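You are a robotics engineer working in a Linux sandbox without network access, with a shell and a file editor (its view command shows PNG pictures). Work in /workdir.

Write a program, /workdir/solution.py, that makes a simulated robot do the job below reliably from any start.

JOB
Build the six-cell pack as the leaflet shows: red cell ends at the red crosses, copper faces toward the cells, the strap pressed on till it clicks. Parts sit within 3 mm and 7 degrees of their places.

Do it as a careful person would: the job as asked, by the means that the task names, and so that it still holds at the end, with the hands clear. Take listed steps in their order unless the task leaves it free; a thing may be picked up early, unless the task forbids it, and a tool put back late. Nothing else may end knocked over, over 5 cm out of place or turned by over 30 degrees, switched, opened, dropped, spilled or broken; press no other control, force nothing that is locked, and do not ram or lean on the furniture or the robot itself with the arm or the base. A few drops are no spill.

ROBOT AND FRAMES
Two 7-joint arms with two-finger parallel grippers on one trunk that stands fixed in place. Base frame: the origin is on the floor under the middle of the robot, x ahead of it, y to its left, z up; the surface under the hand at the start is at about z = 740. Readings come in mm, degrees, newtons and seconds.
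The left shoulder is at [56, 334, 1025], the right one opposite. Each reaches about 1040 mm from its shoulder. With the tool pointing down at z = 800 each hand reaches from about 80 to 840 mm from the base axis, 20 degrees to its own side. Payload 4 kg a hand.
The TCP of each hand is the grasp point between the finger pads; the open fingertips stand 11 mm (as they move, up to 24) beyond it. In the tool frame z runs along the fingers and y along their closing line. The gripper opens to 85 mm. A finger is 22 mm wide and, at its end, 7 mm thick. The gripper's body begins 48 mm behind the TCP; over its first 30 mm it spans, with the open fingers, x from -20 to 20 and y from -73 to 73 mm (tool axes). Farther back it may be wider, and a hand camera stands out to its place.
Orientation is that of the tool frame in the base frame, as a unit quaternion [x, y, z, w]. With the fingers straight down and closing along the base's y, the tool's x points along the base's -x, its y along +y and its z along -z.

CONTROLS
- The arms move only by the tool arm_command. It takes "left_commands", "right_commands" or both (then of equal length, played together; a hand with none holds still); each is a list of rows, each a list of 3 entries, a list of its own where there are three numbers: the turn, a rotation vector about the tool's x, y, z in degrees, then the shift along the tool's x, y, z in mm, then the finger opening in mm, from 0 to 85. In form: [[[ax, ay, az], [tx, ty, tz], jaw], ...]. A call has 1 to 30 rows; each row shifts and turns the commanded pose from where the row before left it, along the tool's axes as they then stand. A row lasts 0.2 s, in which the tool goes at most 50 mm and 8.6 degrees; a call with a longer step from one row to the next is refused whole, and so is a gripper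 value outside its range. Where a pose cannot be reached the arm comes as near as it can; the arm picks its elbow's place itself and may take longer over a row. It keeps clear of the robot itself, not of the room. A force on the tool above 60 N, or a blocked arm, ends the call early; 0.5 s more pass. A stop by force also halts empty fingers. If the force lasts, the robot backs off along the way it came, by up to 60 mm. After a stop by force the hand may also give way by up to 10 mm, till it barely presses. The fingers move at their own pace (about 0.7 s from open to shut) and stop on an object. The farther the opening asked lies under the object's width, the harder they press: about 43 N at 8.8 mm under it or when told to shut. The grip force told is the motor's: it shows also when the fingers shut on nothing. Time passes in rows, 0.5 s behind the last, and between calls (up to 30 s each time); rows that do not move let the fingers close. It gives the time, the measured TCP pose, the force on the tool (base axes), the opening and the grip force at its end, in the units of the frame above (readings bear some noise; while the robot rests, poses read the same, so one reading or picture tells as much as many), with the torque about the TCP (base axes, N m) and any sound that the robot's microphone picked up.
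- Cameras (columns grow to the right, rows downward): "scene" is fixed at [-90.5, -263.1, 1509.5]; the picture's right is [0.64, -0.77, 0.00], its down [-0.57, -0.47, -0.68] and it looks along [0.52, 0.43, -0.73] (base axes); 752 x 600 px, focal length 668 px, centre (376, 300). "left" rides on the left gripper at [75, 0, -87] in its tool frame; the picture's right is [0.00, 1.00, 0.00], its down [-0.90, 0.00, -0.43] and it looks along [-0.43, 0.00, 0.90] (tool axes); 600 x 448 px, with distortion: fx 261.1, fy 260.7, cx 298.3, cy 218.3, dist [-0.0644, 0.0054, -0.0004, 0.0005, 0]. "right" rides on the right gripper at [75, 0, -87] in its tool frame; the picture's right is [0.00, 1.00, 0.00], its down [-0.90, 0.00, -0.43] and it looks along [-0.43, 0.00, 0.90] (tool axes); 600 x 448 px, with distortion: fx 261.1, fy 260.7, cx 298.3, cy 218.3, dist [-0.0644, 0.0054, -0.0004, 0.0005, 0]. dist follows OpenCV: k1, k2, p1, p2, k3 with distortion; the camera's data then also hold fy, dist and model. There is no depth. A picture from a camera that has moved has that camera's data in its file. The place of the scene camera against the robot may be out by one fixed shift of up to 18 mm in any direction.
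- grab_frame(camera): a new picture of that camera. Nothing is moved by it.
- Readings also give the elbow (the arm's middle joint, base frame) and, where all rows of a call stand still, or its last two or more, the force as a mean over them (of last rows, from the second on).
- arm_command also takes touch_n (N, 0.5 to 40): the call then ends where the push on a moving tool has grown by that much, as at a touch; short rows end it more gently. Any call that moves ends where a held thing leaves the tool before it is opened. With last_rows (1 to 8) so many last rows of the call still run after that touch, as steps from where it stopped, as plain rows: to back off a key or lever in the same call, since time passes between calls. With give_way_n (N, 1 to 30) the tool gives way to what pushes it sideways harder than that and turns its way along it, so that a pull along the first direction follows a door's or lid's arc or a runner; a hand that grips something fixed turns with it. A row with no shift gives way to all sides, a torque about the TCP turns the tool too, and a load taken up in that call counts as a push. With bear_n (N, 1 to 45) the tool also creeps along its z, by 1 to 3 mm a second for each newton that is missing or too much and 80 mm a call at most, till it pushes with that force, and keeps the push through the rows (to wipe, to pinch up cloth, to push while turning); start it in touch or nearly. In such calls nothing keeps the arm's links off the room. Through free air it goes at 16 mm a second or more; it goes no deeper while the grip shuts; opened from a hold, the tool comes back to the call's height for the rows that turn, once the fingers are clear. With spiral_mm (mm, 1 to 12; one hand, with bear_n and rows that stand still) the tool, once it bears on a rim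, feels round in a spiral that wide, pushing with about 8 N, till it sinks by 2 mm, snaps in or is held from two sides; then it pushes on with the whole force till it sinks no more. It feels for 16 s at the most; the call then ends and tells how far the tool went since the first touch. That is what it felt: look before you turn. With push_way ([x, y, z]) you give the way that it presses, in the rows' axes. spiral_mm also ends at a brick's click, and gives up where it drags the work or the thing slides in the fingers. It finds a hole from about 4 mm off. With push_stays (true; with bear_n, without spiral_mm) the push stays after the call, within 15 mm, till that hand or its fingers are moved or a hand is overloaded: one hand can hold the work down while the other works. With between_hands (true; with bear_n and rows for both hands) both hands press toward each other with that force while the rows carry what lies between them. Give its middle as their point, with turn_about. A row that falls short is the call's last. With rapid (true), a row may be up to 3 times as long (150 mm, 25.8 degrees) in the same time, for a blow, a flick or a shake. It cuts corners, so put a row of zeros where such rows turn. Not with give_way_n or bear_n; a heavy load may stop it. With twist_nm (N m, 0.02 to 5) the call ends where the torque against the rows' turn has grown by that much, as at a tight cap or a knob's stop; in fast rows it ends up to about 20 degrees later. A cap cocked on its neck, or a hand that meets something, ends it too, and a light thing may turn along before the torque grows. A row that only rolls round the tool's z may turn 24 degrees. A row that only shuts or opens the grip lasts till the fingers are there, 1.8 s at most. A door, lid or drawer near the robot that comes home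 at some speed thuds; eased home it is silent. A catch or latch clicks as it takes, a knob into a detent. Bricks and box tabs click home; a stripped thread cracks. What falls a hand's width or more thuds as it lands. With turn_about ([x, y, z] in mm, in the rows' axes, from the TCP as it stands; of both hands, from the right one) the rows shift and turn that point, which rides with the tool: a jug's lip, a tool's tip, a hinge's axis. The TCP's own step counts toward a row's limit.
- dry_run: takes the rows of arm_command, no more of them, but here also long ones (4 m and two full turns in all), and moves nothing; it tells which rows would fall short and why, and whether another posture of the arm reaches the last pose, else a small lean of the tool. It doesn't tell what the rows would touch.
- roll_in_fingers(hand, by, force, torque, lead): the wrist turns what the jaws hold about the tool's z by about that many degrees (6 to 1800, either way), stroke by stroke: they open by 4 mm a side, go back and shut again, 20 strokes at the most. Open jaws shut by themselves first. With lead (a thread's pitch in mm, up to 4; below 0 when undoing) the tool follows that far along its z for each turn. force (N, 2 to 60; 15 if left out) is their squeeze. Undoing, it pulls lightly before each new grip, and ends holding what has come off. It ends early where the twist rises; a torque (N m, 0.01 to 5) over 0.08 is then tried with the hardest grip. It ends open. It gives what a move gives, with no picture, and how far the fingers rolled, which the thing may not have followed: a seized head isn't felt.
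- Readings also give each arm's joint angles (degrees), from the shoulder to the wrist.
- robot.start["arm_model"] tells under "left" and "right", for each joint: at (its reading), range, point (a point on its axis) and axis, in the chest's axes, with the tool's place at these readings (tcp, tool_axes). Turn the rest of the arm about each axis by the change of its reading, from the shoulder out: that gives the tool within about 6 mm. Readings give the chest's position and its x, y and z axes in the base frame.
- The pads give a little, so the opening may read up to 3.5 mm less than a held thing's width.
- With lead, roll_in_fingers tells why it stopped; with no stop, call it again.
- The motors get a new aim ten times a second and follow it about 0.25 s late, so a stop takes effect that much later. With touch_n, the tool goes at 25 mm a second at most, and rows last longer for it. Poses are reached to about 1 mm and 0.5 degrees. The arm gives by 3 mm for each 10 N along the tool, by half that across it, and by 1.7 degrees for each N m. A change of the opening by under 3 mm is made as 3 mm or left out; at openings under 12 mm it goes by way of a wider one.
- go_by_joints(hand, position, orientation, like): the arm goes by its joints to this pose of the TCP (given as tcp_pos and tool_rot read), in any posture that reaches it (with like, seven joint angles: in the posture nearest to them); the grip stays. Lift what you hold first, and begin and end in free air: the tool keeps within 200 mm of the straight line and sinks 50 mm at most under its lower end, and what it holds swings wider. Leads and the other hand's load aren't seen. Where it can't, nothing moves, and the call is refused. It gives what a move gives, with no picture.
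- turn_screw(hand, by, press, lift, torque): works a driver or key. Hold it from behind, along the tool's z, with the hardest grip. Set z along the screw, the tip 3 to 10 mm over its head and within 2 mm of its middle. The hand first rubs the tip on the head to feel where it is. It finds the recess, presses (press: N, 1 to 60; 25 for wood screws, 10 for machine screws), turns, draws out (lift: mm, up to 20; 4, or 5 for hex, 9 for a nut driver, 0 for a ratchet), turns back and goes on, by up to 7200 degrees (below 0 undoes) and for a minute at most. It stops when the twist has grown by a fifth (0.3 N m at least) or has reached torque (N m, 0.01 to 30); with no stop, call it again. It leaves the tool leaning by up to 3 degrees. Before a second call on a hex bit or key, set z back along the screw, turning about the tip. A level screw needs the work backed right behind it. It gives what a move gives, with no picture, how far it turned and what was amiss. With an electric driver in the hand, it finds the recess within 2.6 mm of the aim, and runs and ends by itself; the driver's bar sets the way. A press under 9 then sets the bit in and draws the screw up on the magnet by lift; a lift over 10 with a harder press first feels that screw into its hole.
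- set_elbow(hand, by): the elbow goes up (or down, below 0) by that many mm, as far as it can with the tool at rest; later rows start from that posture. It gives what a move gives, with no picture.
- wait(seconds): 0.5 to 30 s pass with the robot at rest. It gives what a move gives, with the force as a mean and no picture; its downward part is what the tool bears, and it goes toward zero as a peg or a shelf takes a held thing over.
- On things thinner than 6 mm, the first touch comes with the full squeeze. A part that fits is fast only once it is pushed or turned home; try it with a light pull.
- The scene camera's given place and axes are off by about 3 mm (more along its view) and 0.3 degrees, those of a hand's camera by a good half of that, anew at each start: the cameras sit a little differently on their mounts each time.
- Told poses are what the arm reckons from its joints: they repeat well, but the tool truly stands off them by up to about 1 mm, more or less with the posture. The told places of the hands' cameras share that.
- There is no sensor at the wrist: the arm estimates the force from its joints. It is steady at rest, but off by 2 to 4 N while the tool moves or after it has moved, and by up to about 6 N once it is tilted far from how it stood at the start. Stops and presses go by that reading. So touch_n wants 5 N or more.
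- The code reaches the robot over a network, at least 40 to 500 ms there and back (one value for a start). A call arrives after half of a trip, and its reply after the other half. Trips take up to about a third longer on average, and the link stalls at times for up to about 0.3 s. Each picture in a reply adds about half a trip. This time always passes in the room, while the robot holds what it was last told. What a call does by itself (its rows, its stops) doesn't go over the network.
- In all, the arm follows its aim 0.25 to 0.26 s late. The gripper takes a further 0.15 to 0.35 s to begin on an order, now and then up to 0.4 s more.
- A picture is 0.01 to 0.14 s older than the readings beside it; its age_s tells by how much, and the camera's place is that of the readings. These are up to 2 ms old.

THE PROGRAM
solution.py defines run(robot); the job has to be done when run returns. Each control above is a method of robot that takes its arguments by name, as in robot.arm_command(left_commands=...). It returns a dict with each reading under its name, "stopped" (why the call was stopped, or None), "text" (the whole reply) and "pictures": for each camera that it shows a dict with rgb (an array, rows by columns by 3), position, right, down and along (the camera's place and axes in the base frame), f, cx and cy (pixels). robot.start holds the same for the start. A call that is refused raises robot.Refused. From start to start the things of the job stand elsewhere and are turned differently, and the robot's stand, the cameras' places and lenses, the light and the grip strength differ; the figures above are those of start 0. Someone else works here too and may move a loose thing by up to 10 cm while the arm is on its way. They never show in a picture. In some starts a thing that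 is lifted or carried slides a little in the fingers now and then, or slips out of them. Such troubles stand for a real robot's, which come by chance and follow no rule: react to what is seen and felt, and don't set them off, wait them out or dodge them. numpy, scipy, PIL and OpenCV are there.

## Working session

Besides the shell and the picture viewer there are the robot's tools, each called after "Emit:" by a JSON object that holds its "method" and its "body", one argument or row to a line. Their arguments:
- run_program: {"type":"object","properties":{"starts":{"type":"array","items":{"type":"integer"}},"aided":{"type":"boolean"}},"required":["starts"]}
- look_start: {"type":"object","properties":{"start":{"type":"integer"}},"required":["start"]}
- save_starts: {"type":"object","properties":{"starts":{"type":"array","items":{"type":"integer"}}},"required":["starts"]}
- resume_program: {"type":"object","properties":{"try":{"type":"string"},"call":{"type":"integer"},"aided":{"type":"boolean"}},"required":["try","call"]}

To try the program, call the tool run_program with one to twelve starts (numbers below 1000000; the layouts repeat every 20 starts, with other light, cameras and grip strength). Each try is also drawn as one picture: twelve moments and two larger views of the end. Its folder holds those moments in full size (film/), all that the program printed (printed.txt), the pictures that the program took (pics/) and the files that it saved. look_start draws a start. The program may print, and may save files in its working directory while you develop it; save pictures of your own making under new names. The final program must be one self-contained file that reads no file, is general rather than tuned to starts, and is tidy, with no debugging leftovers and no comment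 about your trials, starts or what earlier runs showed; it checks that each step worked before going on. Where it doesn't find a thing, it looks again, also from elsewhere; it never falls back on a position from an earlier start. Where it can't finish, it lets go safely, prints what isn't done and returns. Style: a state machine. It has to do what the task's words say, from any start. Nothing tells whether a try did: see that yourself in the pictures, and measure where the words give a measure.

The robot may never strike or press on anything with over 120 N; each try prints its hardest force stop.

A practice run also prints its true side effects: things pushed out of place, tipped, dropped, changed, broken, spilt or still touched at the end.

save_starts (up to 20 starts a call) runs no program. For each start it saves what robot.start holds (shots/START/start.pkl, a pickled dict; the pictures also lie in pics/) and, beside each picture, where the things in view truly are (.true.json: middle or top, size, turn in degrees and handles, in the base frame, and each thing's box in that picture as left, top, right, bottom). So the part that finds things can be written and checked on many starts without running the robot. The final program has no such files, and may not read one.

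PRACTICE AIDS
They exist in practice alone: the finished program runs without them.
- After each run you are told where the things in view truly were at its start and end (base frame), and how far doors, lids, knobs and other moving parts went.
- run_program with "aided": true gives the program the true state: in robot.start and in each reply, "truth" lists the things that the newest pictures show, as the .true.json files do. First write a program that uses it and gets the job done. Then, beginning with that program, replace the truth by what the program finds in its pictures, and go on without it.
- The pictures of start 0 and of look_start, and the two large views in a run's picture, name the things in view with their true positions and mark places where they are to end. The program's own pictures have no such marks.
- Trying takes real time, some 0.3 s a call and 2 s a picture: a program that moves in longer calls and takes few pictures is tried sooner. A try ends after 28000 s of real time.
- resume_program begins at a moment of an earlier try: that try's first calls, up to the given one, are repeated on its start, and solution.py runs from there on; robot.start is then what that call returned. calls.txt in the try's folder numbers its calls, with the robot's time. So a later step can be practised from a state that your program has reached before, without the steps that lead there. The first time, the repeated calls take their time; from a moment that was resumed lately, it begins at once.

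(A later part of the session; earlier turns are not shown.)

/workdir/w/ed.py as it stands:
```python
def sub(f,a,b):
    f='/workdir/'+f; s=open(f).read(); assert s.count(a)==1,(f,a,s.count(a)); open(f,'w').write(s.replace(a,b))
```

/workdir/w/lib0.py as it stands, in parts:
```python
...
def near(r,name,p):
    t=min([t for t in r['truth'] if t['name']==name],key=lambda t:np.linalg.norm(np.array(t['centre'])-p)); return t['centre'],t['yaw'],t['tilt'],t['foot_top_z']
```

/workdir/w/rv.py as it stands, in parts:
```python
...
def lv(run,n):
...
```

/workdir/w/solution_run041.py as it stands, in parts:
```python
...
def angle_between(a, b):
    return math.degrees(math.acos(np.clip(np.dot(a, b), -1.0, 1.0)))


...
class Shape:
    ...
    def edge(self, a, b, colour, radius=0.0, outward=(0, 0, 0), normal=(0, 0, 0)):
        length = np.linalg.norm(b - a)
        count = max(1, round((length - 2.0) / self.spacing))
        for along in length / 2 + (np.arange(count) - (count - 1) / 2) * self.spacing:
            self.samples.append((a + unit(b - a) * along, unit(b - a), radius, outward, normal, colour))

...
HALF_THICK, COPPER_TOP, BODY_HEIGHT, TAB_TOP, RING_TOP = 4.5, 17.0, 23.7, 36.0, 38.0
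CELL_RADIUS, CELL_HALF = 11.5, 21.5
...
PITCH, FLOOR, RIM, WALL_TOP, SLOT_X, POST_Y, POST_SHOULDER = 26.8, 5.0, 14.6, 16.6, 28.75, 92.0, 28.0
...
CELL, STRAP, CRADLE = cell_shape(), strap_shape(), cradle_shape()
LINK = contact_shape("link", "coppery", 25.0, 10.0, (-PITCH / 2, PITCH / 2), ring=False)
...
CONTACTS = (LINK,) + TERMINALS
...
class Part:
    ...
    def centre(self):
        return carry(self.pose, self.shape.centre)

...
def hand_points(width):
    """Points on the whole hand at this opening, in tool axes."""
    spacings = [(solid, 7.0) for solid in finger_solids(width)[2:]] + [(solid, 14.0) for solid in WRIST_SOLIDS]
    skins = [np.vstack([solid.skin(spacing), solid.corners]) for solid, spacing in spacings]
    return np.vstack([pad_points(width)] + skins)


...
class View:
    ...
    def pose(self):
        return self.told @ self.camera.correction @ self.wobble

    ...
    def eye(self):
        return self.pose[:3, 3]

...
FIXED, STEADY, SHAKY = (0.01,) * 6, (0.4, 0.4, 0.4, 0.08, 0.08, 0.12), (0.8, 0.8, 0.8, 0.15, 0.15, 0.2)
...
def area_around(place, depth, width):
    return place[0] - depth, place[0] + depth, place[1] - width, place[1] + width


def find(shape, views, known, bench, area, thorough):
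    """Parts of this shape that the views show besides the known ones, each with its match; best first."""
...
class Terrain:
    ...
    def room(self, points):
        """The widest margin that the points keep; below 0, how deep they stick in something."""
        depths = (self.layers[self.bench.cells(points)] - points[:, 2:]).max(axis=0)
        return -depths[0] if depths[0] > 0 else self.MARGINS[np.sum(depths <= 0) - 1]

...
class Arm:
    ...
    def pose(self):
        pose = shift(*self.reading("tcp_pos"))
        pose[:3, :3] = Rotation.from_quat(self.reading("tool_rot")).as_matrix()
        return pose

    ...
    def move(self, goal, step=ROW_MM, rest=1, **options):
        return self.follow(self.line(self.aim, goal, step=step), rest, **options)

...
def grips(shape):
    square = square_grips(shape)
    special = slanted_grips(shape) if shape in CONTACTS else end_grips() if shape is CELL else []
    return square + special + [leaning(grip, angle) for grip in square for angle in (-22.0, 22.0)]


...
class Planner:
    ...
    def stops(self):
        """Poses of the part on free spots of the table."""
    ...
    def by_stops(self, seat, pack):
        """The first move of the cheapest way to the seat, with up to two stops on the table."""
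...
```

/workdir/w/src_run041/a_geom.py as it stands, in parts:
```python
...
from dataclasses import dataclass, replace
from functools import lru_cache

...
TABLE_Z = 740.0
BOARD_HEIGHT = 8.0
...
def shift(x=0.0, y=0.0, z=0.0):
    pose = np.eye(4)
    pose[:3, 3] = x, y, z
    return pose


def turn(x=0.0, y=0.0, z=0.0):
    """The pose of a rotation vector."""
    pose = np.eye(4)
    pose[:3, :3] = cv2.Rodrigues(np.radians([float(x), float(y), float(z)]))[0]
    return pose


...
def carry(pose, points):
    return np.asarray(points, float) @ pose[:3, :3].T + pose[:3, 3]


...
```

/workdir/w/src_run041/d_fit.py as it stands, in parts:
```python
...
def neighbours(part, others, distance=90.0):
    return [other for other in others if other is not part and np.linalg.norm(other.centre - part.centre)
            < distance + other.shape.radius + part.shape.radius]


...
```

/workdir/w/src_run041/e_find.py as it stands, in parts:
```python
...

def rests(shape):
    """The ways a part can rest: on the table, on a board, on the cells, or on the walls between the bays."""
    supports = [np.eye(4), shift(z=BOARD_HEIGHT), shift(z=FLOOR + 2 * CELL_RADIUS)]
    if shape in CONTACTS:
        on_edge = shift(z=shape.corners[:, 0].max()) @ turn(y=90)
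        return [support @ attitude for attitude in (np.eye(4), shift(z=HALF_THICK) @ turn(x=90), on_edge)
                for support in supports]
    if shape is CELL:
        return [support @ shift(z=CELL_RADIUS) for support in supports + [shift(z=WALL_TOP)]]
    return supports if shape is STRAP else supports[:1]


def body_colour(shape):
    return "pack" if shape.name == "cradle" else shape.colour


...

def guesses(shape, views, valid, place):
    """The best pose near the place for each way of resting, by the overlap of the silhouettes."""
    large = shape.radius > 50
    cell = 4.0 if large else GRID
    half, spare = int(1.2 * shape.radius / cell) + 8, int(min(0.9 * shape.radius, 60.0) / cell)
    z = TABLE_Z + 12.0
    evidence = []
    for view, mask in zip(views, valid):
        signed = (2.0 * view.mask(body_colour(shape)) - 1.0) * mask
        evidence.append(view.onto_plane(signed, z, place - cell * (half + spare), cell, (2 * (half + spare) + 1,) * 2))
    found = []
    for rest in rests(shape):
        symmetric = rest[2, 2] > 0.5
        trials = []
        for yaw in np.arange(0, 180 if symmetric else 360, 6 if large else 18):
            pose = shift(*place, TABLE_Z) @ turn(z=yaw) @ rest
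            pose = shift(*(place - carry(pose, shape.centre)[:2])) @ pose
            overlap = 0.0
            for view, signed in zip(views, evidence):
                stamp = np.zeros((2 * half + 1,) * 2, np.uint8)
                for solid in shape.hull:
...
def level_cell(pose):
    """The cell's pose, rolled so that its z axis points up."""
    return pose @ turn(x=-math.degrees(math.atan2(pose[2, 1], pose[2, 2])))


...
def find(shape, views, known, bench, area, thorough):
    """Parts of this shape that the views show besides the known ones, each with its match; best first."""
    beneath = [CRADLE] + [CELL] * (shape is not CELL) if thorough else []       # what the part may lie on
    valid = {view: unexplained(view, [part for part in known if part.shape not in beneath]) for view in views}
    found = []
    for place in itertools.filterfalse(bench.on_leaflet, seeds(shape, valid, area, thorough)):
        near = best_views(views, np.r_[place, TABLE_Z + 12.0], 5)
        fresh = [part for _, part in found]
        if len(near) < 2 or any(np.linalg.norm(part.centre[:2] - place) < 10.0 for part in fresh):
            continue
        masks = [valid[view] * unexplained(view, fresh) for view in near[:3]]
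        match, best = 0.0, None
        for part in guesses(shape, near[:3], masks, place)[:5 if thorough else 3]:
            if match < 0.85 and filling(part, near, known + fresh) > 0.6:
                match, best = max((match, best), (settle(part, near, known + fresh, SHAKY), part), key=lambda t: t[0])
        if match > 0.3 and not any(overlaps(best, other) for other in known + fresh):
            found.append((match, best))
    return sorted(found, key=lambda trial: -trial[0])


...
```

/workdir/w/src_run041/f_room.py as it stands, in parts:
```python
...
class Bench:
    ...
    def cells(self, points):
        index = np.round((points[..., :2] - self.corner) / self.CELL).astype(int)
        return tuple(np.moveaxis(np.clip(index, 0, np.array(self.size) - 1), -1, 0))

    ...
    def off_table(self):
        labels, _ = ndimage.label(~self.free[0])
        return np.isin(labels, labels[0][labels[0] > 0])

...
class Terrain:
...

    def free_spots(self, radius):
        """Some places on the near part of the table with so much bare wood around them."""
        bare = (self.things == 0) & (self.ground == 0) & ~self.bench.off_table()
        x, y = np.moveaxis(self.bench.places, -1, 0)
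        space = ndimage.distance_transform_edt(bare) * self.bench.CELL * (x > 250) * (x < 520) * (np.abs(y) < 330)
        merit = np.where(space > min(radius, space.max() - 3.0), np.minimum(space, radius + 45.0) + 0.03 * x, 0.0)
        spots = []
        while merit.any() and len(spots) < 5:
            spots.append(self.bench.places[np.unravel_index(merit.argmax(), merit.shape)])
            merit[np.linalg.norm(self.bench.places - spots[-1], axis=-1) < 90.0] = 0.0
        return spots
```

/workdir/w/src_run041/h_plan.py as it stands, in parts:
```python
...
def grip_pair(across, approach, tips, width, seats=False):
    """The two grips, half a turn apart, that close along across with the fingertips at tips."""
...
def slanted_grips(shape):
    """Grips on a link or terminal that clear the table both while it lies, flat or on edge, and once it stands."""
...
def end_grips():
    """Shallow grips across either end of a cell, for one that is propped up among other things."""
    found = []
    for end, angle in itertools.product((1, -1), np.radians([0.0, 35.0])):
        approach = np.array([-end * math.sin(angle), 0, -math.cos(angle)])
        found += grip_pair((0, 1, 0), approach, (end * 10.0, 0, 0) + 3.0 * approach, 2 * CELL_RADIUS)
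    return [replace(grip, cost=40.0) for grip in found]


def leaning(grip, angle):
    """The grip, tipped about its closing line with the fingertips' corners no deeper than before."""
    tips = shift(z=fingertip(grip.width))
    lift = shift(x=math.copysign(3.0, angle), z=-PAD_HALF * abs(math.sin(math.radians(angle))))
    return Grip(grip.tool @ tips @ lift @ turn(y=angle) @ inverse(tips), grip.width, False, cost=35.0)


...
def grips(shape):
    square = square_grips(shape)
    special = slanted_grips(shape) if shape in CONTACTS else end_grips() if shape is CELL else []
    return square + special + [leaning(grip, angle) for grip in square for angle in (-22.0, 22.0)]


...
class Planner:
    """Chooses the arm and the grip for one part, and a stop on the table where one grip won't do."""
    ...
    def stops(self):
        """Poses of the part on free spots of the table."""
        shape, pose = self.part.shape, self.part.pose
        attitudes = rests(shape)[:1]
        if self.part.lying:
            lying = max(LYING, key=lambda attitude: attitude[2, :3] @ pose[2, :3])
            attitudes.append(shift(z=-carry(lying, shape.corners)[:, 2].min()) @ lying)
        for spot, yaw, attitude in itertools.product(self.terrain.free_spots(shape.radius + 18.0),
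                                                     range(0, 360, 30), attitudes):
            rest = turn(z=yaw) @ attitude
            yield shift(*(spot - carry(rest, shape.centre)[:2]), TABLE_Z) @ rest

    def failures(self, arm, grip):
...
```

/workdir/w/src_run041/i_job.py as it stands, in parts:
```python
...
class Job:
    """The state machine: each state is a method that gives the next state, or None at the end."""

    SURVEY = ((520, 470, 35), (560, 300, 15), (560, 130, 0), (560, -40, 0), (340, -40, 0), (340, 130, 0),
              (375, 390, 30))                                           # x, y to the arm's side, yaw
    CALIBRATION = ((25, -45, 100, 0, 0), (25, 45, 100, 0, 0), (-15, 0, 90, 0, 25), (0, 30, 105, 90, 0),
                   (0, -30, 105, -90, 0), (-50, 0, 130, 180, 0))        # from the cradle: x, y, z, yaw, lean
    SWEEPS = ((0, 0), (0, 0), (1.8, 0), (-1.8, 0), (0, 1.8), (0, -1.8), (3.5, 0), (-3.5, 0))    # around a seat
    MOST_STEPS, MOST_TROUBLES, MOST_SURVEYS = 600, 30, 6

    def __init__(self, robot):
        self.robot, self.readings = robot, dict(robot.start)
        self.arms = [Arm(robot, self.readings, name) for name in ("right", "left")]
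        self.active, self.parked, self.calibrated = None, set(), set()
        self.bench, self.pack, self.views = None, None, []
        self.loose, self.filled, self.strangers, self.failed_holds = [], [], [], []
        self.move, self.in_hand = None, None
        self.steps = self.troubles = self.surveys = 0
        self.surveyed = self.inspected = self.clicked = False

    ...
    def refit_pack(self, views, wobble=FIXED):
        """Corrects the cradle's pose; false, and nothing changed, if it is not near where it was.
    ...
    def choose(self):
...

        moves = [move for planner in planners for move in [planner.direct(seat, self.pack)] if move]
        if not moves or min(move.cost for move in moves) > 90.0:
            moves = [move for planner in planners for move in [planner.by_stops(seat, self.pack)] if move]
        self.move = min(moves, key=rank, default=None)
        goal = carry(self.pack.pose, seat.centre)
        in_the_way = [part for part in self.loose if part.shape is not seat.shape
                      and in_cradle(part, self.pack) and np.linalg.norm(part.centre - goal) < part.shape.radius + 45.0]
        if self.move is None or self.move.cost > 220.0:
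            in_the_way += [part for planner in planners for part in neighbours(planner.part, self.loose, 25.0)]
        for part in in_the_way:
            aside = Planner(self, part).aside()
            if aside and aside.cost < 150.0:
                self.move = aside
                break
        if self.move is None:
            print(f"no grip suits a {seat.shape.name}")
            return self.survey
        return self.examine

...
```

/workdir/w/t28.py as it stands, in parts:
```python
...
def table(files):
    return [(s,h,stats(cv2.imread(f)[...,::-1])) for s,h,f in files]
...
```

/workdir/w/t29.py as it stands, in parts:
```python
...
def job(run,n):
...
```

View /workdir/m.png

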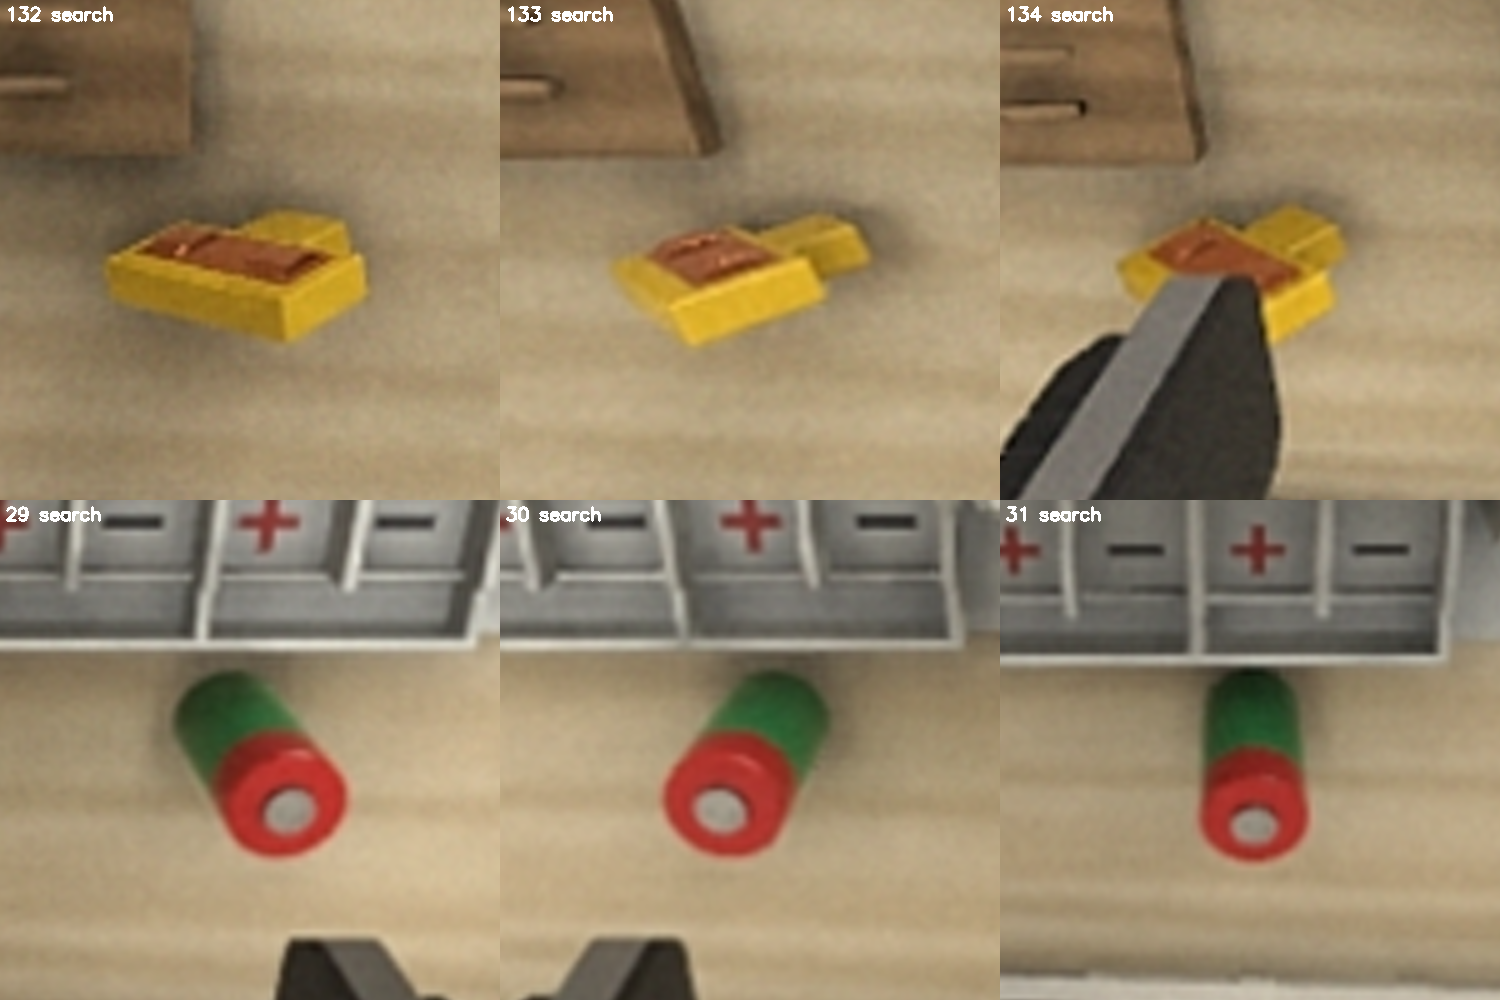

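```bash
cd /workdir/w; head -30 ../src/a_geom.py; grep -n "LOOSE\|FLAT\|PROPPED" ../src/d_fit.py; python - <<'E'
from ed import sub
sub('src/e_find.py','''def rests(shape):
    """The ways a part can rest: on the table, on a board, on the cells, or on the walls between the bays."""
    supports = [np.eye(4), shift(z=BOARD_HEIGHT), shift(z=FLOOR + 2 * CELL_RADIUS)]
    if shape in CONTACTS:
        on_edge = shift(z=shape.corners[:, 0].max()) @ turn(y=90)
        return [support @ attitude for attitude in (np.eye(4), shift(z=HALF_THICK) @ turn(x=90), on_edge)
                for support in supports]
''','''def resting(shape, attitude):
    """The pose in this attitude with the lowest corner at height 0."""
    return shift(z=-carry(attitude, shape.corners)[:, 2].min()) @ attitude


def rests(shape):
    """The ways a part can rest: on the table, on a board, on the cells, or on the walls between the bays."""
    supports = [np.eye(4), shift(z=BOARD_HEIGHT), shift(z=FLOOR + 2 * CELL_RADIUS)]
    if shape in CONTACTS:
        return [support @ resting(shape, attitude) for attitude in (np.eye(4), turn(x=90), turn(y=90))
                for support in supports]
''')
sub('src/e_find.py','''def body_colour(shape):''','''def rare_rests(shape):
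    """How a part may also end after a fall: a cell on its end, a link on its tab."""
    return [resting(shape, turn(y=pitch)) for pitch in {CELL: (90,), LINK: (141, 180)}.get(shape, ())]


def body_colour(shape):''')
sub('src/e_find.py','def guesses(shape, views, valid, place):','def guesses(shape, views, valid, place, thorough):')
sub('src/e_find.py','    for rest in rests(shape):\n        symmetric','    for rest in rests(shape) + rare_rests(shape) * thorough:\n        symmetric')
sub('src/e_find.py','guesses(shape, near[:3], masks, place)[','guesses(shape, near[:3], masks, place, thorough)[')
sub('src/e_find.py','''    """The cell's pose, rolled so that its z axis points up."""
    return pose @ turn(x=-math.degrees(math.atan2(pose[2, 1], pose[2, 2])))''','''    """The cell's pose, rolled so that its z axis points up or, if it stands on end, toward the robot."""
    _, y, z = pose[2, :3] if abs(pose[2, 0]) < 0.9 else -pose[0, :3]
    return pose @ turn(x=-math.degrees(math.atan2(y, z)))''')
sub('src/h_plan.py','''    """Shallow grips across either end of a cell, for one that is propped up among other things."""
    found = []
    for end, angle in itertools.product((1, -1), np.radians([0.0, 35.0])):''','''    """Shallow grips across either end of a cell, for one that is propped up or stands on end."""
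    found = []
    for end, angle in itertools.product((1, -1), np.radians([0.0, 35.0, 55.0])):''')
sub('src/h_plan.py','''def leaning(grip, angle):''','''def foot_grips():
    """Grips on the corners of a link's foot, to bring it from upside down onto its edge."""
    found = []
    for end, angle in itertools.product((1, -1), np.radians([40.0, 60.0])):
        approach = np.array([-end * math.sin(angle), 0, math.cos(angle)])
        found += grip_pair((0, 1, 0), approach, (end * 22.0, 0, 0) + 16.0 * approach, 2 * HALF_THICK + 1.5)
    return [replace(grip, cost=40.0) for grip in found]


def leaning(grip, angle):''')
sub('src/h_plan.py','''    special = slanted_grips(shape) if shape in CONTACTS else end_grips() if shape is CELL else []
''','''    special = slanted_grips(shape) if shape in CONTACTS else []
    special += end_grips() if shape is CELL else foot_grips() if shape is LINK else []
''')
sub('src/h_plan.py','''            attitudes.append(shift(z=-carry(lying, shape.corners)[:, 2].min()) @ lying)
        for spot, yaw, attitude in itertools.product(self.terrain.free_spots(shape.radius + 18.0),
                                                     range(0, 360, 30), attitudes):
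            rest = turn(z=yaw) @ attitude
            yield shift(*(spot - carry(rest, shape.centre)[:2]), TABLE_Z) @ rest
''','''            attitudes.append(resting(shape, lying))
        for spot, yaw, attitude in itertools.product(self.terrain.free_spots(), range(0, 360, 30), attitudes):
            rest = turn(z=yaw) @ attitude
            rest = shift(*(spot - carry(rest, shape.centre)[:2]), TABLE_Z) @ rest
            if self.terrain.is_bare(carry(rest, shape.core)):
                yield rest
''')
sub('src/f_room.py','''    def free_spots(self, radius):
        """Some places on the near part of the table with so much bare wood around them."""
        bare = (self.things == 0) & (self.ground == 0) & ~self.bench.off_table()
        x, y = np.moveaxis(self.bench.places, -1, 0)
        space = ndimage.distance_transform_edt(bare) * self.bench.CELL * (x > 250) * (x < 520) * (np.abs(y) < 330)
        merit = np.where(space > min(radius, space.max() - 3.0), np.minimum(space, radius + 45.0) + 0.03 * x, 0.0)
''','''    @cached_property
    def space(self):
        """For each place, how far the bare wood reaches around it."""
        bare = (self.things == 0) & (self.ground == 0) & ~self.bench.off_table()
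        return ndimage.distance_transform_edt(bare) * self.bench.CELL

    def is_bare(self, points):
        return self.space[self.bench.cells(points)].min() > 13.0

    def free_spots(self):
        """The roomiest places on the near part of the table."""
        x, y = np.moveaxis(self.bench.places, -1, 0)
        usable = (self.space > 25.0) & (x > 250) & (x < 520) & (np.abs(y) < 330)
        merit = np.where(usable, np.minimum(self.space, 90.0) + 0.03 * x, 0.0)
''')
sub('src/a_geom.py','from functools import lru_cache','from functools import cached_property, lru_cache')
sub('src/i_job.py','''        if self.move is None or self.move.cost > 220.0:
            in_the_way += [part for planner in planners for part in neighbours(planner.part, self.loose, 25.0)]
        for part in in_the_way:
            aside = Planner(self, part).aside()
            if aside and aside.cost < 150.0:
                self.move = aside
                break
''','''        if self.asides < self.MOST_ASIDES and (self.move is None or self.move.hold.cost > 150.0):
            in_the_way += [part for planner in planners for part in neighbours(planner.part, self.loose, 25.0)]
        for part in in_the_way:
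            aside = Planner(self, part).aside()
            if aside and aside.cost < 150.0:
                self.move, self.asides = aside, self.asides + 1
                break
''')
sub('src/i_job.py','MOST_STEPS, MOST_TROUBLES, MOST_SURVEYS = 600, 30, 6','MOST_STEPS, MOST_TROUBLES, MOST_SURVEYS, MOST_ASIDES = 600, 30, 6, 6')
sub('src/i_job.py','self.steps = self.troubles = self.surveys = 0','self.steps = self.troubles = self.surveys = self.asides = 0')
E
cd ..; bash build.sh; python w/lint.py; cat w/t38.py; grep -n "def neighbours" -A6 src/*.py; grep -h "STOP" runs/0{38,39,40}_*/log.txt | sed 's/  */ /g' | awk '{for(i=1;i<=NF;i++) if($i=="cost") print $(i+1)}' | sort -n | uniq -c | tail -20
```

```text
"""Builds the six-cell pack: cells, links, terminals, strap.

Lengths are in mm, angles in degrees, poses are 4 x 4 matrices in the base frame.
"""
import copy
import itertools
import math
from collections import Counter
from dataclasses import dataclass, replace
from functools import lru_cache

import cv2
import numpy as np
from scipy import ndimage
from scipy.spatial import ConvexHull
from scipy.spatial.transform import Rotation

TABLE_Z = 740.0
BOARD_HEIGHT = 8.0
BENCH = (170.0, 790.0, -500.0, 500.0)      # x and y range in which parts are looked for


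# ---------------------------------------------------------------- poses

def shift(x=0.0, y=0.0, z=0.0):
    pose = np.eye(4)
    pose[:3, 3] = x, y, z
    return pose


4:LOOSE = (15.0, 15.0, 3.0, 10.0, 10.0, 25.0)
5:FLAT = (15.0, 15.0, 3.0, 2.0, 2.0, 25.0)
6:PROPPED = (15.0, 15.0, 3.0, 1.5, 1.5, 10.0)
96:def fit(part, views, others=(), slack=LOOSE, axes=np.eye(4), wobble=FIXED, reaches=(7, 4, 2.5, 2.5), camera=None):
undefined {}
attr? {}
unused []
long [] lines 2121
from t29 import *
import time
np.set_printoptions(suppress=True,precision=1)
def go(run,ns,shape,truth):
    j,vs=job(run,ns[-1]); vs=[vs[n-1] for n in ns]
    j.loose=[p for p in j.loose if p.shape is not shape or not in_cradle(p,j.pack)]
    if len(ns)<6: j.refit_pack(vs,STEADY)
    t=time.time(); f=find(shape,vs,j.known,j.bench,area_around(j.pack.centre,150,190),True)
    print(run,ns[0],truth,'%.1fs'%(time.time()-t))
    for m,p in f[:4]: print('    %.2f'%m,p.centre.round(1),'tilt %.1f yaw %.1f'%(angle_between(p.pose[:3,2],[0,0,1]),heading(p.pose[:3,0])))
    if f and truth:
        part=f[0][1]; j.loose.append(part); P=Planner(j,part); G=grips(shape)
        for (a,g),h in sorted(P.picks.items(),key=lambda kv:kv[1].cost)[:3]:
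            print('        ',a.name,G.index(g),'w',g.width,'cost %.0f'%h.cost,h.opening,h.tool[:3,3].round(),'raised %.1f'%(h.tool-part.pose@g.tool)[2,3],'lean %.0f'%angle_between(h.tool[:3,2],[0,0,-1]),'room %.1f'%P.terrain.room(carry(h.tool,hand_points(h.opening))))
go('039_start910',(93,94,95),BLACK_TERMINAL,(566,-111,771))
go('039_start910',tuple(range(96,110)),BLACK_TERMINAL,(566,-111,771))
go('039_start913',(99,100,101),BLACK_TERMINAL,(501,-95,770))
go('039_start913',tuple(range(102,116)),BLACK_TERMINAL,(501,-95,770))
go('039_start912',(109,110,111),LINK,(560,-115,786))
go('039_start912',(126,127,128,129),LINK,(560,-115,786))
for sh in (RED_TERMINAL,BLACK_TERMINAL):
    go('039_start912',(126,127,128,129),sh,None)
    go('039_start912',(109,110,111),sh,None)
go('039_start910',(93,94,95),RED_TERMINAL,None)
src/d_fit.py:14:def neighbours(part, others, distance=90.0):
src/d_fit.py-15-    return [other for other in others if other is not part and np.linalg.norm(other.centre - part.centre)
src/d_fit.py-16-            < distance + other.shape.radius + part.shape.radius]
src/d_fit.py-17-
src/d_fit.py-18-
src/d_fit.py-19-def beyond(points, eye):
src/d_fit.py-20-    return eye + 3.0 * (points - eye)
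      2 123
      1 124
      1 131
      1 132
      1 133
      1 134
      1 135
      4 137
      1 152
      1 158
      2 168
      1 170
      1 172
      1 175
      1 187
      1 196
      1 226
      1 228
      1 352
      1 354
```

```bash
cd /workdir/w; python - <<'E'
from ed import sub
sub('src/i_job.py','''        if self.asides < self.MOST_ASIDES and (self.move is None or self.move.hold.cost > 150.0):
''','''        cramped = self.move is None or self.move.cost > 220.0 and self.move.hold.cost > 60.0
        if cramped and self.asides < self.MOST_ASIDES:
''')
sub('src/i_job.py','600, 30, 6, 6','600, 30, 6, 8')
E
cd ..; bash build.sh; cd w; cat > t42.py <<'E'
from t29 import *
import time
np.set_printoptions(suppress=True,precision=1)
def go(run,ns,shape,truth):
    j,vs=job(run,ns[-1]); vs=[vs[n-1] for n in ns]
    if len(ns)<6: j.refit_pack(vs,STEADY)
    else: j.loose=[lv(run,ns[0]-1)][0].loose
    t=time.time(); f=find(shape,vs,j.known,j.bench,area_around(truth,150,190),True)
    print(run,ns[0],truth,'%.1fs'%(time.time()-t))
    for m,p in f[:4]: print('    %.2f'%m,p.centre.round(1),'x',p.pose[:3,0].round(2),'z',p.pose[:3,2].round(2))
    if f and truth:
        part=f[0][1]; j.loose.append(part); P=Planner(j,part); G=grips(shape)
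        for (a,g),h in sorted(P.picks.items(),key=lambda kv:kv[1].cost)[:3]:
            print('        ',a.name,G.index(g),'w',g.width,'cost %.0f'%h.cost,h.opening,h.tool[:3,3].round(),'raised %.1f'%(h.tool-part.pose@g.tool)[2,3],'lean %.0f'%angle_between(h.tool[:3,2],[0,0,-1]),'room %.1f'%P.terrain.room(carry(h.tool,hand_points(h.opening))))
        t=time.time(); m=P.by_stops(next(s for s in j.empty if s.shape is part.shape),j.pack)
        print('     best',m and (m.arm.name,G.index(m.grip),round(m.cost),m.target[:3,3],m.target[2,:3]),'%.1fs'%(time.time()-t),len(list(P.stops())))
go('040_start913',(29,30,31),CELL,(505,30,765))
go('040_start913',tuple(range(32,46)),CELL,(505,30,765))
go('040_start904',(29,30,31),CELL,(569,79,761))
go('040_start904',tuple(range(32,46)),CELL,(569,79,761))
go('040_start913',(132,133,134),LINK,(547,-163,760))
go('040_start913',tuple(range(135,149)),LINK,(547,-163,760))
E
python t42.py
```

```text
040_start913 29 (505, 30, 765) 0.6s
    0.46 [508.3  30.  767.9] x [-0.  0. -1.] z [-1. -0.  0.]
         right 14 w 23.0 cost 60 38.0 [497.  29. 795.] raised 0.0 lean 33 room 12.0
         right 15 w 23.0 cost 60 38.0 [497.  29. 795.] raised 0.0 lean 33 room 12.0
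         left 14 w 23.0 cost 62 38.0 [497.  29. 795.] raised 0.0 lean 33 room 12.0
     best ('right', 15, 167, array([ 475. , -285. ,  751.5]), array([0., 0., 1.])) 0.9s 60
040_start913 32 (505, 30, 765) 1.0s
    0.44 [508.3  29.5 766.8] x [ 0.  0. -1.] z [-1.  0. -0.]
         right 14 w 23.0 cost 57 38.0 [496.  29. 794.] raised 0.0 lean 35 room 12.0
         right 15 w 23.0 cost 57 38.0 [496.  29. 794.] raised 0.0 lean 35 room 12.0
         left 14 w 23.0 cost 63 38.0 [496.  29. 794.] raised 0.0 lean 35 room 12.0
     best ('left', 15, 170, array([ 475. , -285. ,  751.5]), array([0., 0., 1.])) 0.6s 60
040_start904 29 (569, 79, 761) 0.3s
    0.87 [569.1  78.4 762.1] x [0. 0. 1.] z [-1.  0.  0.]
         right 8 w 23.0 cost 53 38.0 [557.  78. 789.] raised 0.0 lean 35 room 12.0
         right 9 w 23.0 cost 53 38.0 [557.  78. 789.] raised 0.0 lean 35 room 12.0
         right 7 w 23.0 cost 66 38.0 [552.  78. 784.] raised 0.0 lean 55 room 12.0
     best ('right', 7, 178, array([ 280. , -228. ,  751.5]), array([0., 0., 1.])) 0.7s 60
040_start904 32 (569, 79, 761) 0.9s
    0.79 [569.3  78.6 761.7] x [ 0. -0.  1.] z [-1. -0.  0.]
         right 8 w 23.0 cost 53 38.0 [557.  79. 789.] raised 0.0 lean 35 room 12.0
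         right 9 w 23.0 cost 53 38.0 [557.  79. 789.] raised 0.0 lean 35 room 12.0
         right 7 w 23.0 cost 66 38.0 [552.  79. 784.] raised 0.0 lean 55 room 12.0
     best ('right', 7, 187, array([ 280. , -228. ,  751.5]), array([0., 0., 1.])) 1.0s 60
040_start913 132 (547, -163, 760) 0.6s
    0.92 [ 548.4 -164.   760.7] x [ 0.1 -0.8 -0.7] z [-0.1  0.7 -0.8]
         left 26 w 9.0 cost 18 24.0 [ 546. -142.  765.] raised -1.1 lean 49 room 6.0
         right 26 w 9.0 cost 21 24.0 [ 546. -142.  765.] raised -1.1 lean 49 room 6.0
         right 104 w 9.0 cost 37 24.0 [ 546. -144.  772.] raised 0.0 lean 27 room 21.0
     best ('right', 26, 123, array([ 516., -294.,  765.]), array([-1.,  0.,  0.])) 1.5s 120
040_start913 135 (547, -163, 760) 0.7s
    0.90 [ 548.1 -163.7  760.8] x [ 0.1 -0.7 -0.7] z [-0.1  0.7 -0.8]
         left 26 w 9.0 cost 18 24.0 [ 546. -141.  765.] raised -1.3 lean 49 room 6.0
         right 26 w 9.0 cost 21 24.0 [ 546. -141.  765.] raised -1.3 lean 49 room 6.0
         right 104 w 9.0 cost 37 24.0 [ 546. -144.  772.] raised 0.0 lean 27 room 21.0
     best ('right', 26, 131, array([ 516., -294.,  765.]), array([-1.,  0.,  0.])) 1.7s 120
```

```bash
cd /workdir/w; python - <<'E'
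from ed import sub
sub('src/h_plan.py','''def foot_grips():
    """Grips on the corners of a link's foot, to bring it from upside down onto its edge."""
    found = []
    for end, angle in itertools.product((1, -1), np.radians([40.0, 60.0])):
        approach = np.array([-end * math.sin(angle), 0, math.cos(angle)])
        found += grip_pair((0, 1, 0), approach, (end * 22.0, 0, 0) + 16.0 * approach, 2 * HALF_THICK + 1.5)
    return [replace(grip, cost=40.0) for grip in found]


''','')
sub('src/h_plan.py','''    special = slanted_grips(shape) if shape in CONTACTS else []
    special += end_grips() if shape is CELL else foot_grips() if shape is LINK else []
''','''    special = slanted_grips(shape) if shape in CONTACTS else end_grips() if shape is CELL else []
''')
sub('src/e_find.py','''    """How a part may also end after a fall: a cell on its end, a link on its tab."""
    return [resting(shape, turn(y=pitch)) for pitch in {CELL: (90,), LINK: (141, 180)}.get(shape, ())]''','''    """How a part may also end after a fall: a cell on its end, a link on the corners of its tab and its body."""
    return [resting(shape, turn(y=pitch)) for kind, pitch in ((CELL, 90), (LINK, 141)) if kind is shape]''')
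E
cd ..; bash build.sh w/dev.py w/x7.py; python w/lint.py
```

```text
undefined {}
attr? {}
unused []
long [] lines 2112
```

Emit:
{"method": "run_program", "body": {
  "starts": [913,904,901,907,908,915],
  "aided": true
}}

```text
start 913: the program ran to its end; ended at 1788 s after 1257 calls; force stops 0; side effects: none; picture: runs/042_start913/film.png
truly, at the start (base frame, mm): green cell middle [397.0, 99.0, 759.0], turned -92.0 degrees; green cell middle [395.0, 53.0, 759.0], turned -92.0 degrees; green cell middle [393.0, 7.0, 759.0], turned -92.0 degrees; green cell middle [391.0, -39.0, 759.0], turned -92.0 degrees; green cell middle [389.0, -85.0, 759.0], turned -92.0 degrees; green cell middle [387.0, -127.0, 759.0], turned -92.0 degrees; cell link middle [465.0, 134.0, 758.0], turned 152.0 degrees; cell link middle [327.0, 192.0, 758.0], turned 68.0 degrees; cell link middle [623.0, 235.0, 758.0], turned 166.0 degrees; cell link middle [543.0, 128.0, 747.0], turned 132.0 degrees; cell link middle [329.0, -243.0, 758.0], turned -122.0 degrees; red terminal middle [536.0, -296.0, 759.0], turned -148.0 degrees; black terminal middle [264.0, -168.0, 759.0], turned 95.0 degrees; cell strap middle [263.0, 5.0, 749.0], turned -97.0 degrees; aerial tube middle [486.0, 289.0, 797.0], turned -90.0 degrees; tall blue damper stay middle [550.0, 291.0, 774.0], turned -90.0 degrees
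truly, at the end (base frame, mm): green cell middle [513.0, -80.0, 756.0], turned -90.0 degrees; green cell middle [513.0, 53.0, 756.0], turned 90.0 degrees; green cell middle [513.0, -1.0, 756.0], turned 90.0 degrees; green cell middle [513.0, -54.0, 756.0], turned 90.0 degrees; green cell middle [513.0, 26.0, 756.0], turned -91.0 degrees; green cell middle [513.0, -26.0, 756.0], turned -90.0 degrees; cell link middle [541.0, -13.0, 763.0], turned 90.0 degrees; cell link middle [486.0, -40.0, 763.0], turned -90.0 degrees; cell link middle [540.0, 41.0, 763.0], turned 90.0 degrees; cell link middle [486.0, 13.0, 763.0], turned -90.0 degrees; cell link middle [541.0, -67.0, 763.0], turned 90.0 degrees; red terminal middle [536.0, -296.0, 759.0], turned -148.0 degrees; black terminal middle [501.0, -86.0, 773.0], turned 14.0 degrees; cell strap middle [263.0, 5.0, 749.0], turned -97.0 degrees; white lamp lens middle [428.0, -546.0, 746.0], turned -90.0 degrees; white lamp lens middle [358.0, -551.0, 746.0], turned -90.0 degrees
injected drop: cell
aim: the part left the fingers
grasp: the fingers missed the cell
1 of 14: cell seated
the cell does not go in
the cell does not go in
2 of 14: cell seated
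3 of 14: cell seated
4 of 14: cell seated
5 of 14: cell seated
6 of 14: cell seated
7 of 14: link seated
8 of 14: link seated
injected drop: link
aim: the part left the fingers
9 of 14: link seated
10 of 14: link seated
11 of 14: link seated
injected drop: black terminal
aim: the part left the fingers
a black terminal is not where it was
a black terminal is not where it was
a black terminal is missing
a cell shows badly in its seat, but lies nowhere else
a black terminal is missing
a black terminal is not where it was
not done: black terminal, red terminal, strap
[1788.4 c290] end pictures 210 troubles 4 steps 178

start 904: the program ran to its end; ended at 1619 s after 1026 calls; force stops 0; side effects: none; picture: runs/042_start904/film.png
truly, at the start (base frame, mm): green cell middle [412.0, 156.0, 759.0], turned -91.0 degrees; green cell middle [411.0, 110.0, 759.0], turned -91.0 degrees; green cell middle [411.0, 64.0, 759.0], turned -91.0 degrees; green cell middle [410.0, 18.0, 759.0], turned -91.0 degrees; green cell middle [409.0, -28.0, 759.0], turned -91.0 degrees; green cell middle [408.0, -70.0, 759.0], turned -91.0 degrees; cell link middle [327.0, 264.0, 766.0], turned -144.0 degrees; cell link middle [424.0, 272.0, 766.0], turned 176.0 degrees; cell link middle [488.0, 167.0, 758.0], turned 175.0 degrees; cell link middle [555.0, 244.0, 758.0], turned -20.0 degrees; cell link middle [519.0, -239.0, 758.0], turned 165.0 degrees; red terminal middle [374.0, -236.0, 759.0], turned 45.0 degrees; black terminal middle [282.0, -137.0, 759.0], turned 175.0 degrees; cell strap middle [290.0, 30.0, 749.0], turned -102.0 degrees; tall blue damper stay middle [550.0, 341.0, 774.0], turned -90.0 degrees; short red damper stay middle [550.0, 397.0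, 767.0], turned -90.0 degrees
truly, at the end (base frame, mm): green cell middle [517.0, -1.0, 756.0], turned 90.0 degrees; green cell middle [517.0, -28.0, 756.0], turned -90.0 degrees; green cell middle [518.0, 106.0, 756.0], turned 90.0 degrees; green cell middle [518.0, 79.0, 756.0], turned -90.0 degrees; green cell middle [518.0, 53.0, 756.0], turned 88.0 degrees; green cell middle [517.0, 26.0, 756.0], turned -91.0 degrees; cell link middle [490.0, 13.0, 763.0], turned -90.0 degrees; cell link middle [490.0, 66.0, 763.0], turned -90.0 degrees; cell link middle [545.0, 92.0, 763.0], turned 90.0 degrees; cell link middle [545.0, 39.0, 763.0], turned 90.0 degrees; cell link middle [545.0, -15.0, 763.0], turned 89.0 degrees; red terminal middle [490.0, 106.0, 764.0], turned -90.0 degrees; black terminal middle [489.0, -28.0, 764.0], turned -89.0 degrees; cell strap middle [517.0, 39.0, 778.0], turned -90.0 degrees; white lamp lens middle [428.0, -496.0, 746.0], turned -90.0 degrees; white lamp lens middle [358.0, -501.0, 746.0], turned -90.0 degrees
injected drop: cell
aim: the part left the fingers
1 of 14: cell seated
2 of 14: cell seated
3 of 14: cell seated
4 of 14: cell seated
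5 of 14: cell seated
6 of 14: cell seated
7 of 14: link seated
8 of 14: link seated
9 of 14: link seated
10 of 14: link seated
injected drop: link
aim: the part left the fingers
grasp: the fingers came down on something
11 of 14: link seated
12 of 14: black terminal seated
injected drop: red terminal
aim: the part left the fingers
a red terminal is not where it was
13 of 14: red terminal seated
14 of 14: strap seated
the pack is built
[1618.6 c184] end pictures 157 troubles 4 steps 160

start 901: the program ran to its end; ended at 1403 s after 834 calls; force stops 0; side effects: none; picture: runs/042_start901/film.png
truly, at the start (base frame, mm): green cell middle [384.0, 116.0, 759.0], turned -90.0 degrees; green cell middle [384.0, 70.0, 759.0], turned -90.0 degrees; green cell middle [384.0, 24.0, 759.0], turned -90.0 degrees; green cell middle [384.0, -22.0, 759.0], turned -90.0 degrees; green cell middle [383.0, -68.0, 759.0], turned -90.0 degrees; green cell middle [383.0, -111.0, 759.0], turned -90.0 degrees; cell link middle [334.0, 221.0, 758.0], turned -66.0 degrees; cell link middle [295.0, 148.0, 758.0], turned -148.0 degrees; cell link middle [508.0, 214.0, 766.0], turned 47.0 degrees; cell link middle [495.0, 158.0, 766.0], turned 171.0 degrees; cell link middle [341.0, -231.0, 758.0], turned -50.0 degrees; red terminal middle [505.0, -242.0, 759.0], turned 4.0 degrees; black terminal middle [584.0, -102.0, 759.0], turned -20.0 degrees; cell strap middle [325.0, -10.0, 749.0], turned -90.0 degrees; terminal board middle [462.0, -205.0, 746.0], turned -90.0 degrees; aerial tube middle [486.0, 289.0, 797.0], turned -90.0 degrees
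truly, at the end (base frame, mm): green cell middle [519.0, -24.0, 756.0], turned -89.0 degrees; green cell middle [518.0, 56.0, 756.0], turned 90.0 degrees; green cell middle [518.0, 29.0, 756.0], turned -90.0 degrees; green cell middle [519.0, 2.0, 756.0], turned 91.0 degrees; green cell middle [520.0, -51.0, 756.0], turned 90.0 degrees; green cell middle [520.0, -78.0, 756.0], turned -89.0 degrees; cell link middle [547.0, -64.0, 763.0], turned 90.0 degrees; cell link middle [492.0, -38.0, 763.0], turned -90.0 degrees; cell link middle [546.0, 43.0, 763.0], turned 91.0 degrees; cell link middle [547.0, -11.0, 763.0], turned 91.0 degrees; cell link middle [491.0, 15.0, 763.0], turned -89.0 degrees; red terminal middle [491.0, 55.0, 764.0], turned -89.0 degrees; cell strap middle [519.0, -11.0, 778.0], turned -89.0 degrees; white lamp lens middle [428.0, -546.0, 746.0], turned -90.0 degrees; white lamp lens middle [358.0, -551.0, 746.0], turned -90.0 degrees; yellow lamp lens middle [428.0, -474.0, 746.0], turned -90.0 degrees
1 of 14: cell seated
2 of 14: cell seated
3 of 14: cell seated
aim: the right hand fell short
4 of 14: cell seated
5 of 14: cell seated
6 of 14: cell seated
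7 of 14: link seated
8 of 14: link seated
injected drop: link
aim: the part left the fingers
9 of 14: link seated
injected drop: link
aim: the part left the fingers
10 of 14: link seated
11 of 14: link seated
12 of 14: black terminal seated
injected drop: red terminal
aim: the part left the fingers
13 of 14: red terminal seated
14 of 14: strap seated
the pack is built
[1403.0 c115] end pictures 115 troubles 4 steps 147

start 907: the program ran to its end; ended at 1246 s after 891 calls; force stops 0; side effects: none; picture: runs/042_start907/film.png
truly, at the start (base frame, mm): green cell middle [454.0, 141.0, 759.0], turned -84.0 degrees; green cell middle [459.0, 96.0, 759.0], turned -84.0 degrees; green cell middle [464.0, 50.0, 759.0], turned -84.0 degrees; green cell middle [468.0, 4.0, 759.0], turned -84.0 degrees; green cell middle [473.0, -42.0, 759.0], turned -84.0 degrees; green cell middle [477.0, -84.0, 759.0], turned -84.0 degrees; cell link middle [454.0, 180.0, 750.0], turned -2.0 degrees; cell link middle [377.0, 118.0, 758.0], turned -5.0 degrees; cell link middle [505.0, 272.0, 763.0], turned -103.0 degrees; cell link middle [412.0, 251.0, 766.0], turned -122.0 degrees; cell link middle [592.0, -224.0, 745.0], turned -173.0 degrees; red terminal middle [603.0, -277.0, 759.0], turned -142.0 degrees; black terminal middle [462.0, -231.0, 759.0], turned 171.0 degrees; cell strap middle [333.0, -92.0, 749.0], turned 83.0 degrees; terminal board middle [532.0, -161.0, 746.0], turned -88.0 degrees; cell cradle middle [562.0, 40.0, 759.0], turned -90.0 degrees
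truly, at the end (base frame, mm): green cell middle [573.0, -30.0, 756.0], turned -89.0 degrees; green cell middle [571.0, 77.0, 756.0], turned -89.0 degrees; green cell middle [570.0, 104.0, 756.0], turned 91.0 degrees; green cell middle [571.0, 50.0, 756.0], turned 91.0 degrees; green cell middle [572.0, 24.0, 756.0], turned -89.0 degrees; green cell middle [572.0, -4.0, 756.0], turned 91.0 degrees; cell link middle [600.0, -17.0, 763.0], turned 91.0 degrees; cell link middle [544.0, 9.0, 763.0], turned -89.0 degrees; cell link middle [598.0, 91.0, 763.0], turned 91.0 degrees; cell link middle [599.0, 37.0, 763.0], turned 91.0 degrees; cell link middle [544.0, 63.0, 763.0], turned -89.0 degrees; red terminal middle [542.0, 104.0, 764.0], turned -89.0 degrees; black terminal middle [545.0, -31.0, 764.0], turned -89.0 degrees; cell strap middle [571.0, 37.0, 778.0], turned 91.0 degrees; white lamp lens middle [408.0, -501.0, 746.0], turned -90.0 degrees; white lamp lens middle [478.0, -496.0, 746.0], turned -90.0 degrees
1 of 14: cell seated
2 of 14: cell seated
injected drop: cell
aim: the part left the fingers
3 of 14: cell seated
4 of 14: cell seated
5 of 14: cell seated
6 of 14: cell seated
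injected drop: link
aim: the part left the fingers
7 of 14: link seated
8 of 14: link seated
9 of 14: link seated
10 of 14: link seated
11 of 14: link seated
12 of 14: black terminal seated
injected drop: red terminal
aim: the part left the fingers
13 of 14: red terminal seated
14 of 14: strap seated
the pack is built
[1246.0 c131] end pictures 123 troubles 3 steps 154

start 908: the program ran to its end; ended at 1211 s after 756 calls; force stops 0; side effects: none; picture: runs/042_start908/film.png
truly, at the start (base frame, mm): green cell middle [442.0, 166.0, 759.0], turned -88.0 degrees; green cell middle [443.0, 120.0, 759.0], turned -88.0 degrees; green cell middle [445.0, 74.0, 759.0], turned -88.0 degrees; green cell middle [447.0, 28.0, 759.0], turned -88.0 degrees; green cell middle [449.0, -18.0, 759.0], turned -88.0 degrees; green cell middle [451.0, -60.0, 759.0], turned -88.0 degrees; cell link middle [441.0, 291.0, 749.0], turned -138.0 degrees; cell link middle [363.0, 244.0, 758.0], turned 149.0 degrees; cell link middle [312.0, 125.0, 758.0], turned 160.0 degrees; cell link middle [503.0, 150.0, 758.0], turned 93.0 degrees; cell link middle [607.0, -138.0, 758.0], turned -81.0 degrees; red terminal middle [319.0, 53.0, 759.0], turned 154.0 degrees; black terminal middle [356.0, -104.0, 759.0], turned 142.0 degrees; cell strap middle [370.0, 36.0, 749.0], turned -89.0 degrees; short red damper stay middle [600.0, 397.0, 767.0], turned -90.0 degrees; body post middle [488.0, 399.0, 778.0], turned -90.0 degrees
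truly, at the end (base frame, mm): green cell middle [573.0, 0.0, 756.0], turned 91.0 degrees; green cell middle [571.0, 107.0, 756.0], turned 90.0 degrees; green cell middle [573.0, -27.0, 756.0], turned -91.0 degrees; green cell middle [571.0, 80.0, 756.0], turned -89.0 degrees; green cell middle [571.0, 54.0, 756.0], turned 91.0 degrees; green cell middle [572.0, 27.0, 756.0], turned -89.0 degrees; cell link middle [545.0, 13.0, 763.0], turned -89.0 degrees; cell link middle [544.0, 66.0, 763.0], turned -89.0 degrees; cell link middle [598.0, 94.0, 763.0], turned 91.0 degrees; cell link middle [599.0, 41.0, 763.0], turned 91.0 degrees; cell link middle [600.0, -13.0, 763.0], turned 91.0 degrees; red terminal middle [543.0, 106.0, 764.0], turned -89.0 degrees; black terminal middle [545.0, -27.0, 764.0], turned -90.0 degrees; cell strap middle [571.0, 40.0, 778.0], turned -89.0 degrees; pack strap middle [388.0, 553.0, 749.0], turned -90.0 degrees; white lamp lens middle [408.0, -501.0, 746.0], turned -90.0 degrees
1 of 14: cell seated
injected drop: cell
aim: the part left the fingers
2 of 14: cell seated
3 of 14: cell seated
4 of 14: cell seated
injected drop: cell
aim: the part left the fingers
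5 of 14: cell seated
6 of 14: cell seated
7 of 14: link seated
injected drop: link
aim: the part left the fingers
8 of 14: link seated
9 of 14: link seated
10 of 14: link seated
11 of 14: link seated
12 of 14: black terminal seated
13 of 14: red terminal seated
14 of 14: strap seated
the pack is built
[1211.1 c94] end pictures 109 troubles 3 steps 134

start 915: the program ran to its end; ended at 1119 s after 829 calls; force stops 0; side effects: none; picture: runs/042_start915/film.png
truly, at the start (base frame, mm): green cell middle [405.0, 53.0, 759.0], turned -90.0 degrees; green cell middle [405.0, 7.0, 759.0], turned -90.0 degrees; green cell middle [405.0, -39.0, 759.0], turned -90.0 degrees; green cell middle [405.0, -85.0, 759.0], turned -90.0 degrees; green cell middle [405.0, -131.0, 759.0], turned -90.0 degrees; green cell middle [405.0, -173.0, 759.0], turned -90.0 degrees; cell link middle [332.0, -115.0, 758.0], turned -17.0 degrees; cell link middle [476.0, 66.0, 758.0], turned 174.0 degrees; cell link middle [249.0, -46.0, 758.0], turned -76.0 degrees; cell link middle [540.0, 191.0, 758.0], turned -173.0 degrees; cell link middle [572.0, -328.0, 758.0], turned 105.0 degrees; red terminal middle [334.0, -172.0, 759.0], turned 15.0 degrees; black terminal middle [489.0, -196.0, 759.0], turned -23.0 degrees; cell strap middle [269.0, -198.0, 749.0], turned -86.0 degrees; tall blue damper stay middle [550.0, 241.0, 774.0], turned -90.0 degrees; aerial tube middle [486.0, 239.0, 797.0], turned -90.0 degrees
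truly, at the end (base frame, mm): green cell middle [514.0, -48.0, 756.0], turned 91.0 degrees; green cell middle [514.0, 6.0, 756.0], turned 90.0 degrees; green cell middle [514.0, -22.0, 756.0], turned -90.0 degrees; green cell middle [515.0, -129.0, 756.0], turned -90.0 degrees; green cell middle [515.0, -102.0, 756.0], turned 91.0 degrees; green cell middle [515.0, -74.0, 756.0], turned -90.0 degrees; cell link middle [542.0, -8.0, 763.0], turned 90.0 degrees; cell link middle [542.0, -61.0, 763.0], turned 90.0 degrees; cell link middle [487.0, -88.0, 763.0], turned -90.0 degrees; cell link middle [542.0, -114.0, 763.0], turned 91.0 degrees; cell link middle [486.0, -35.0, 763.0], turned -89.0 degrees; red terminal middle [486.0, 5.0, 764.0], turned -90.0 degrees; black terminal middle [487.0, -128.0, 764.0], turned -90.0 degrees; cell strap middle [514.0, -61.0, 778.0], turned -90.0 degrees; white lamp lens middle [428.0, -596.0, 746.0], turned -90.0 degrees; yellow lamp lens middle [428.0, -524.0, 746.0], turned -90.0 degrees
1 of 14: cell seated
2 of 14: cell seated
injected drop: cell
aim: the part left the fingers
3 of 14: cell seated
4 of 14: cell seated
5 of 14: cell seated
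6 of 14: cell seated
7 of 14: link seated
8 of 14: link seated
injected drop: link
aim: the part left the fingers
9 of 14: link seated
10 of 14: link seated
11 of 14: link seated
12 of 14: black terminal seated
injected drop: red terminal
aim: the part left the fingers
13 of 14: red terminal seated
14 of 14: strap seated
the pack is built
[1119.2 c111] end pictures 118 troubles 3 steps 148
```

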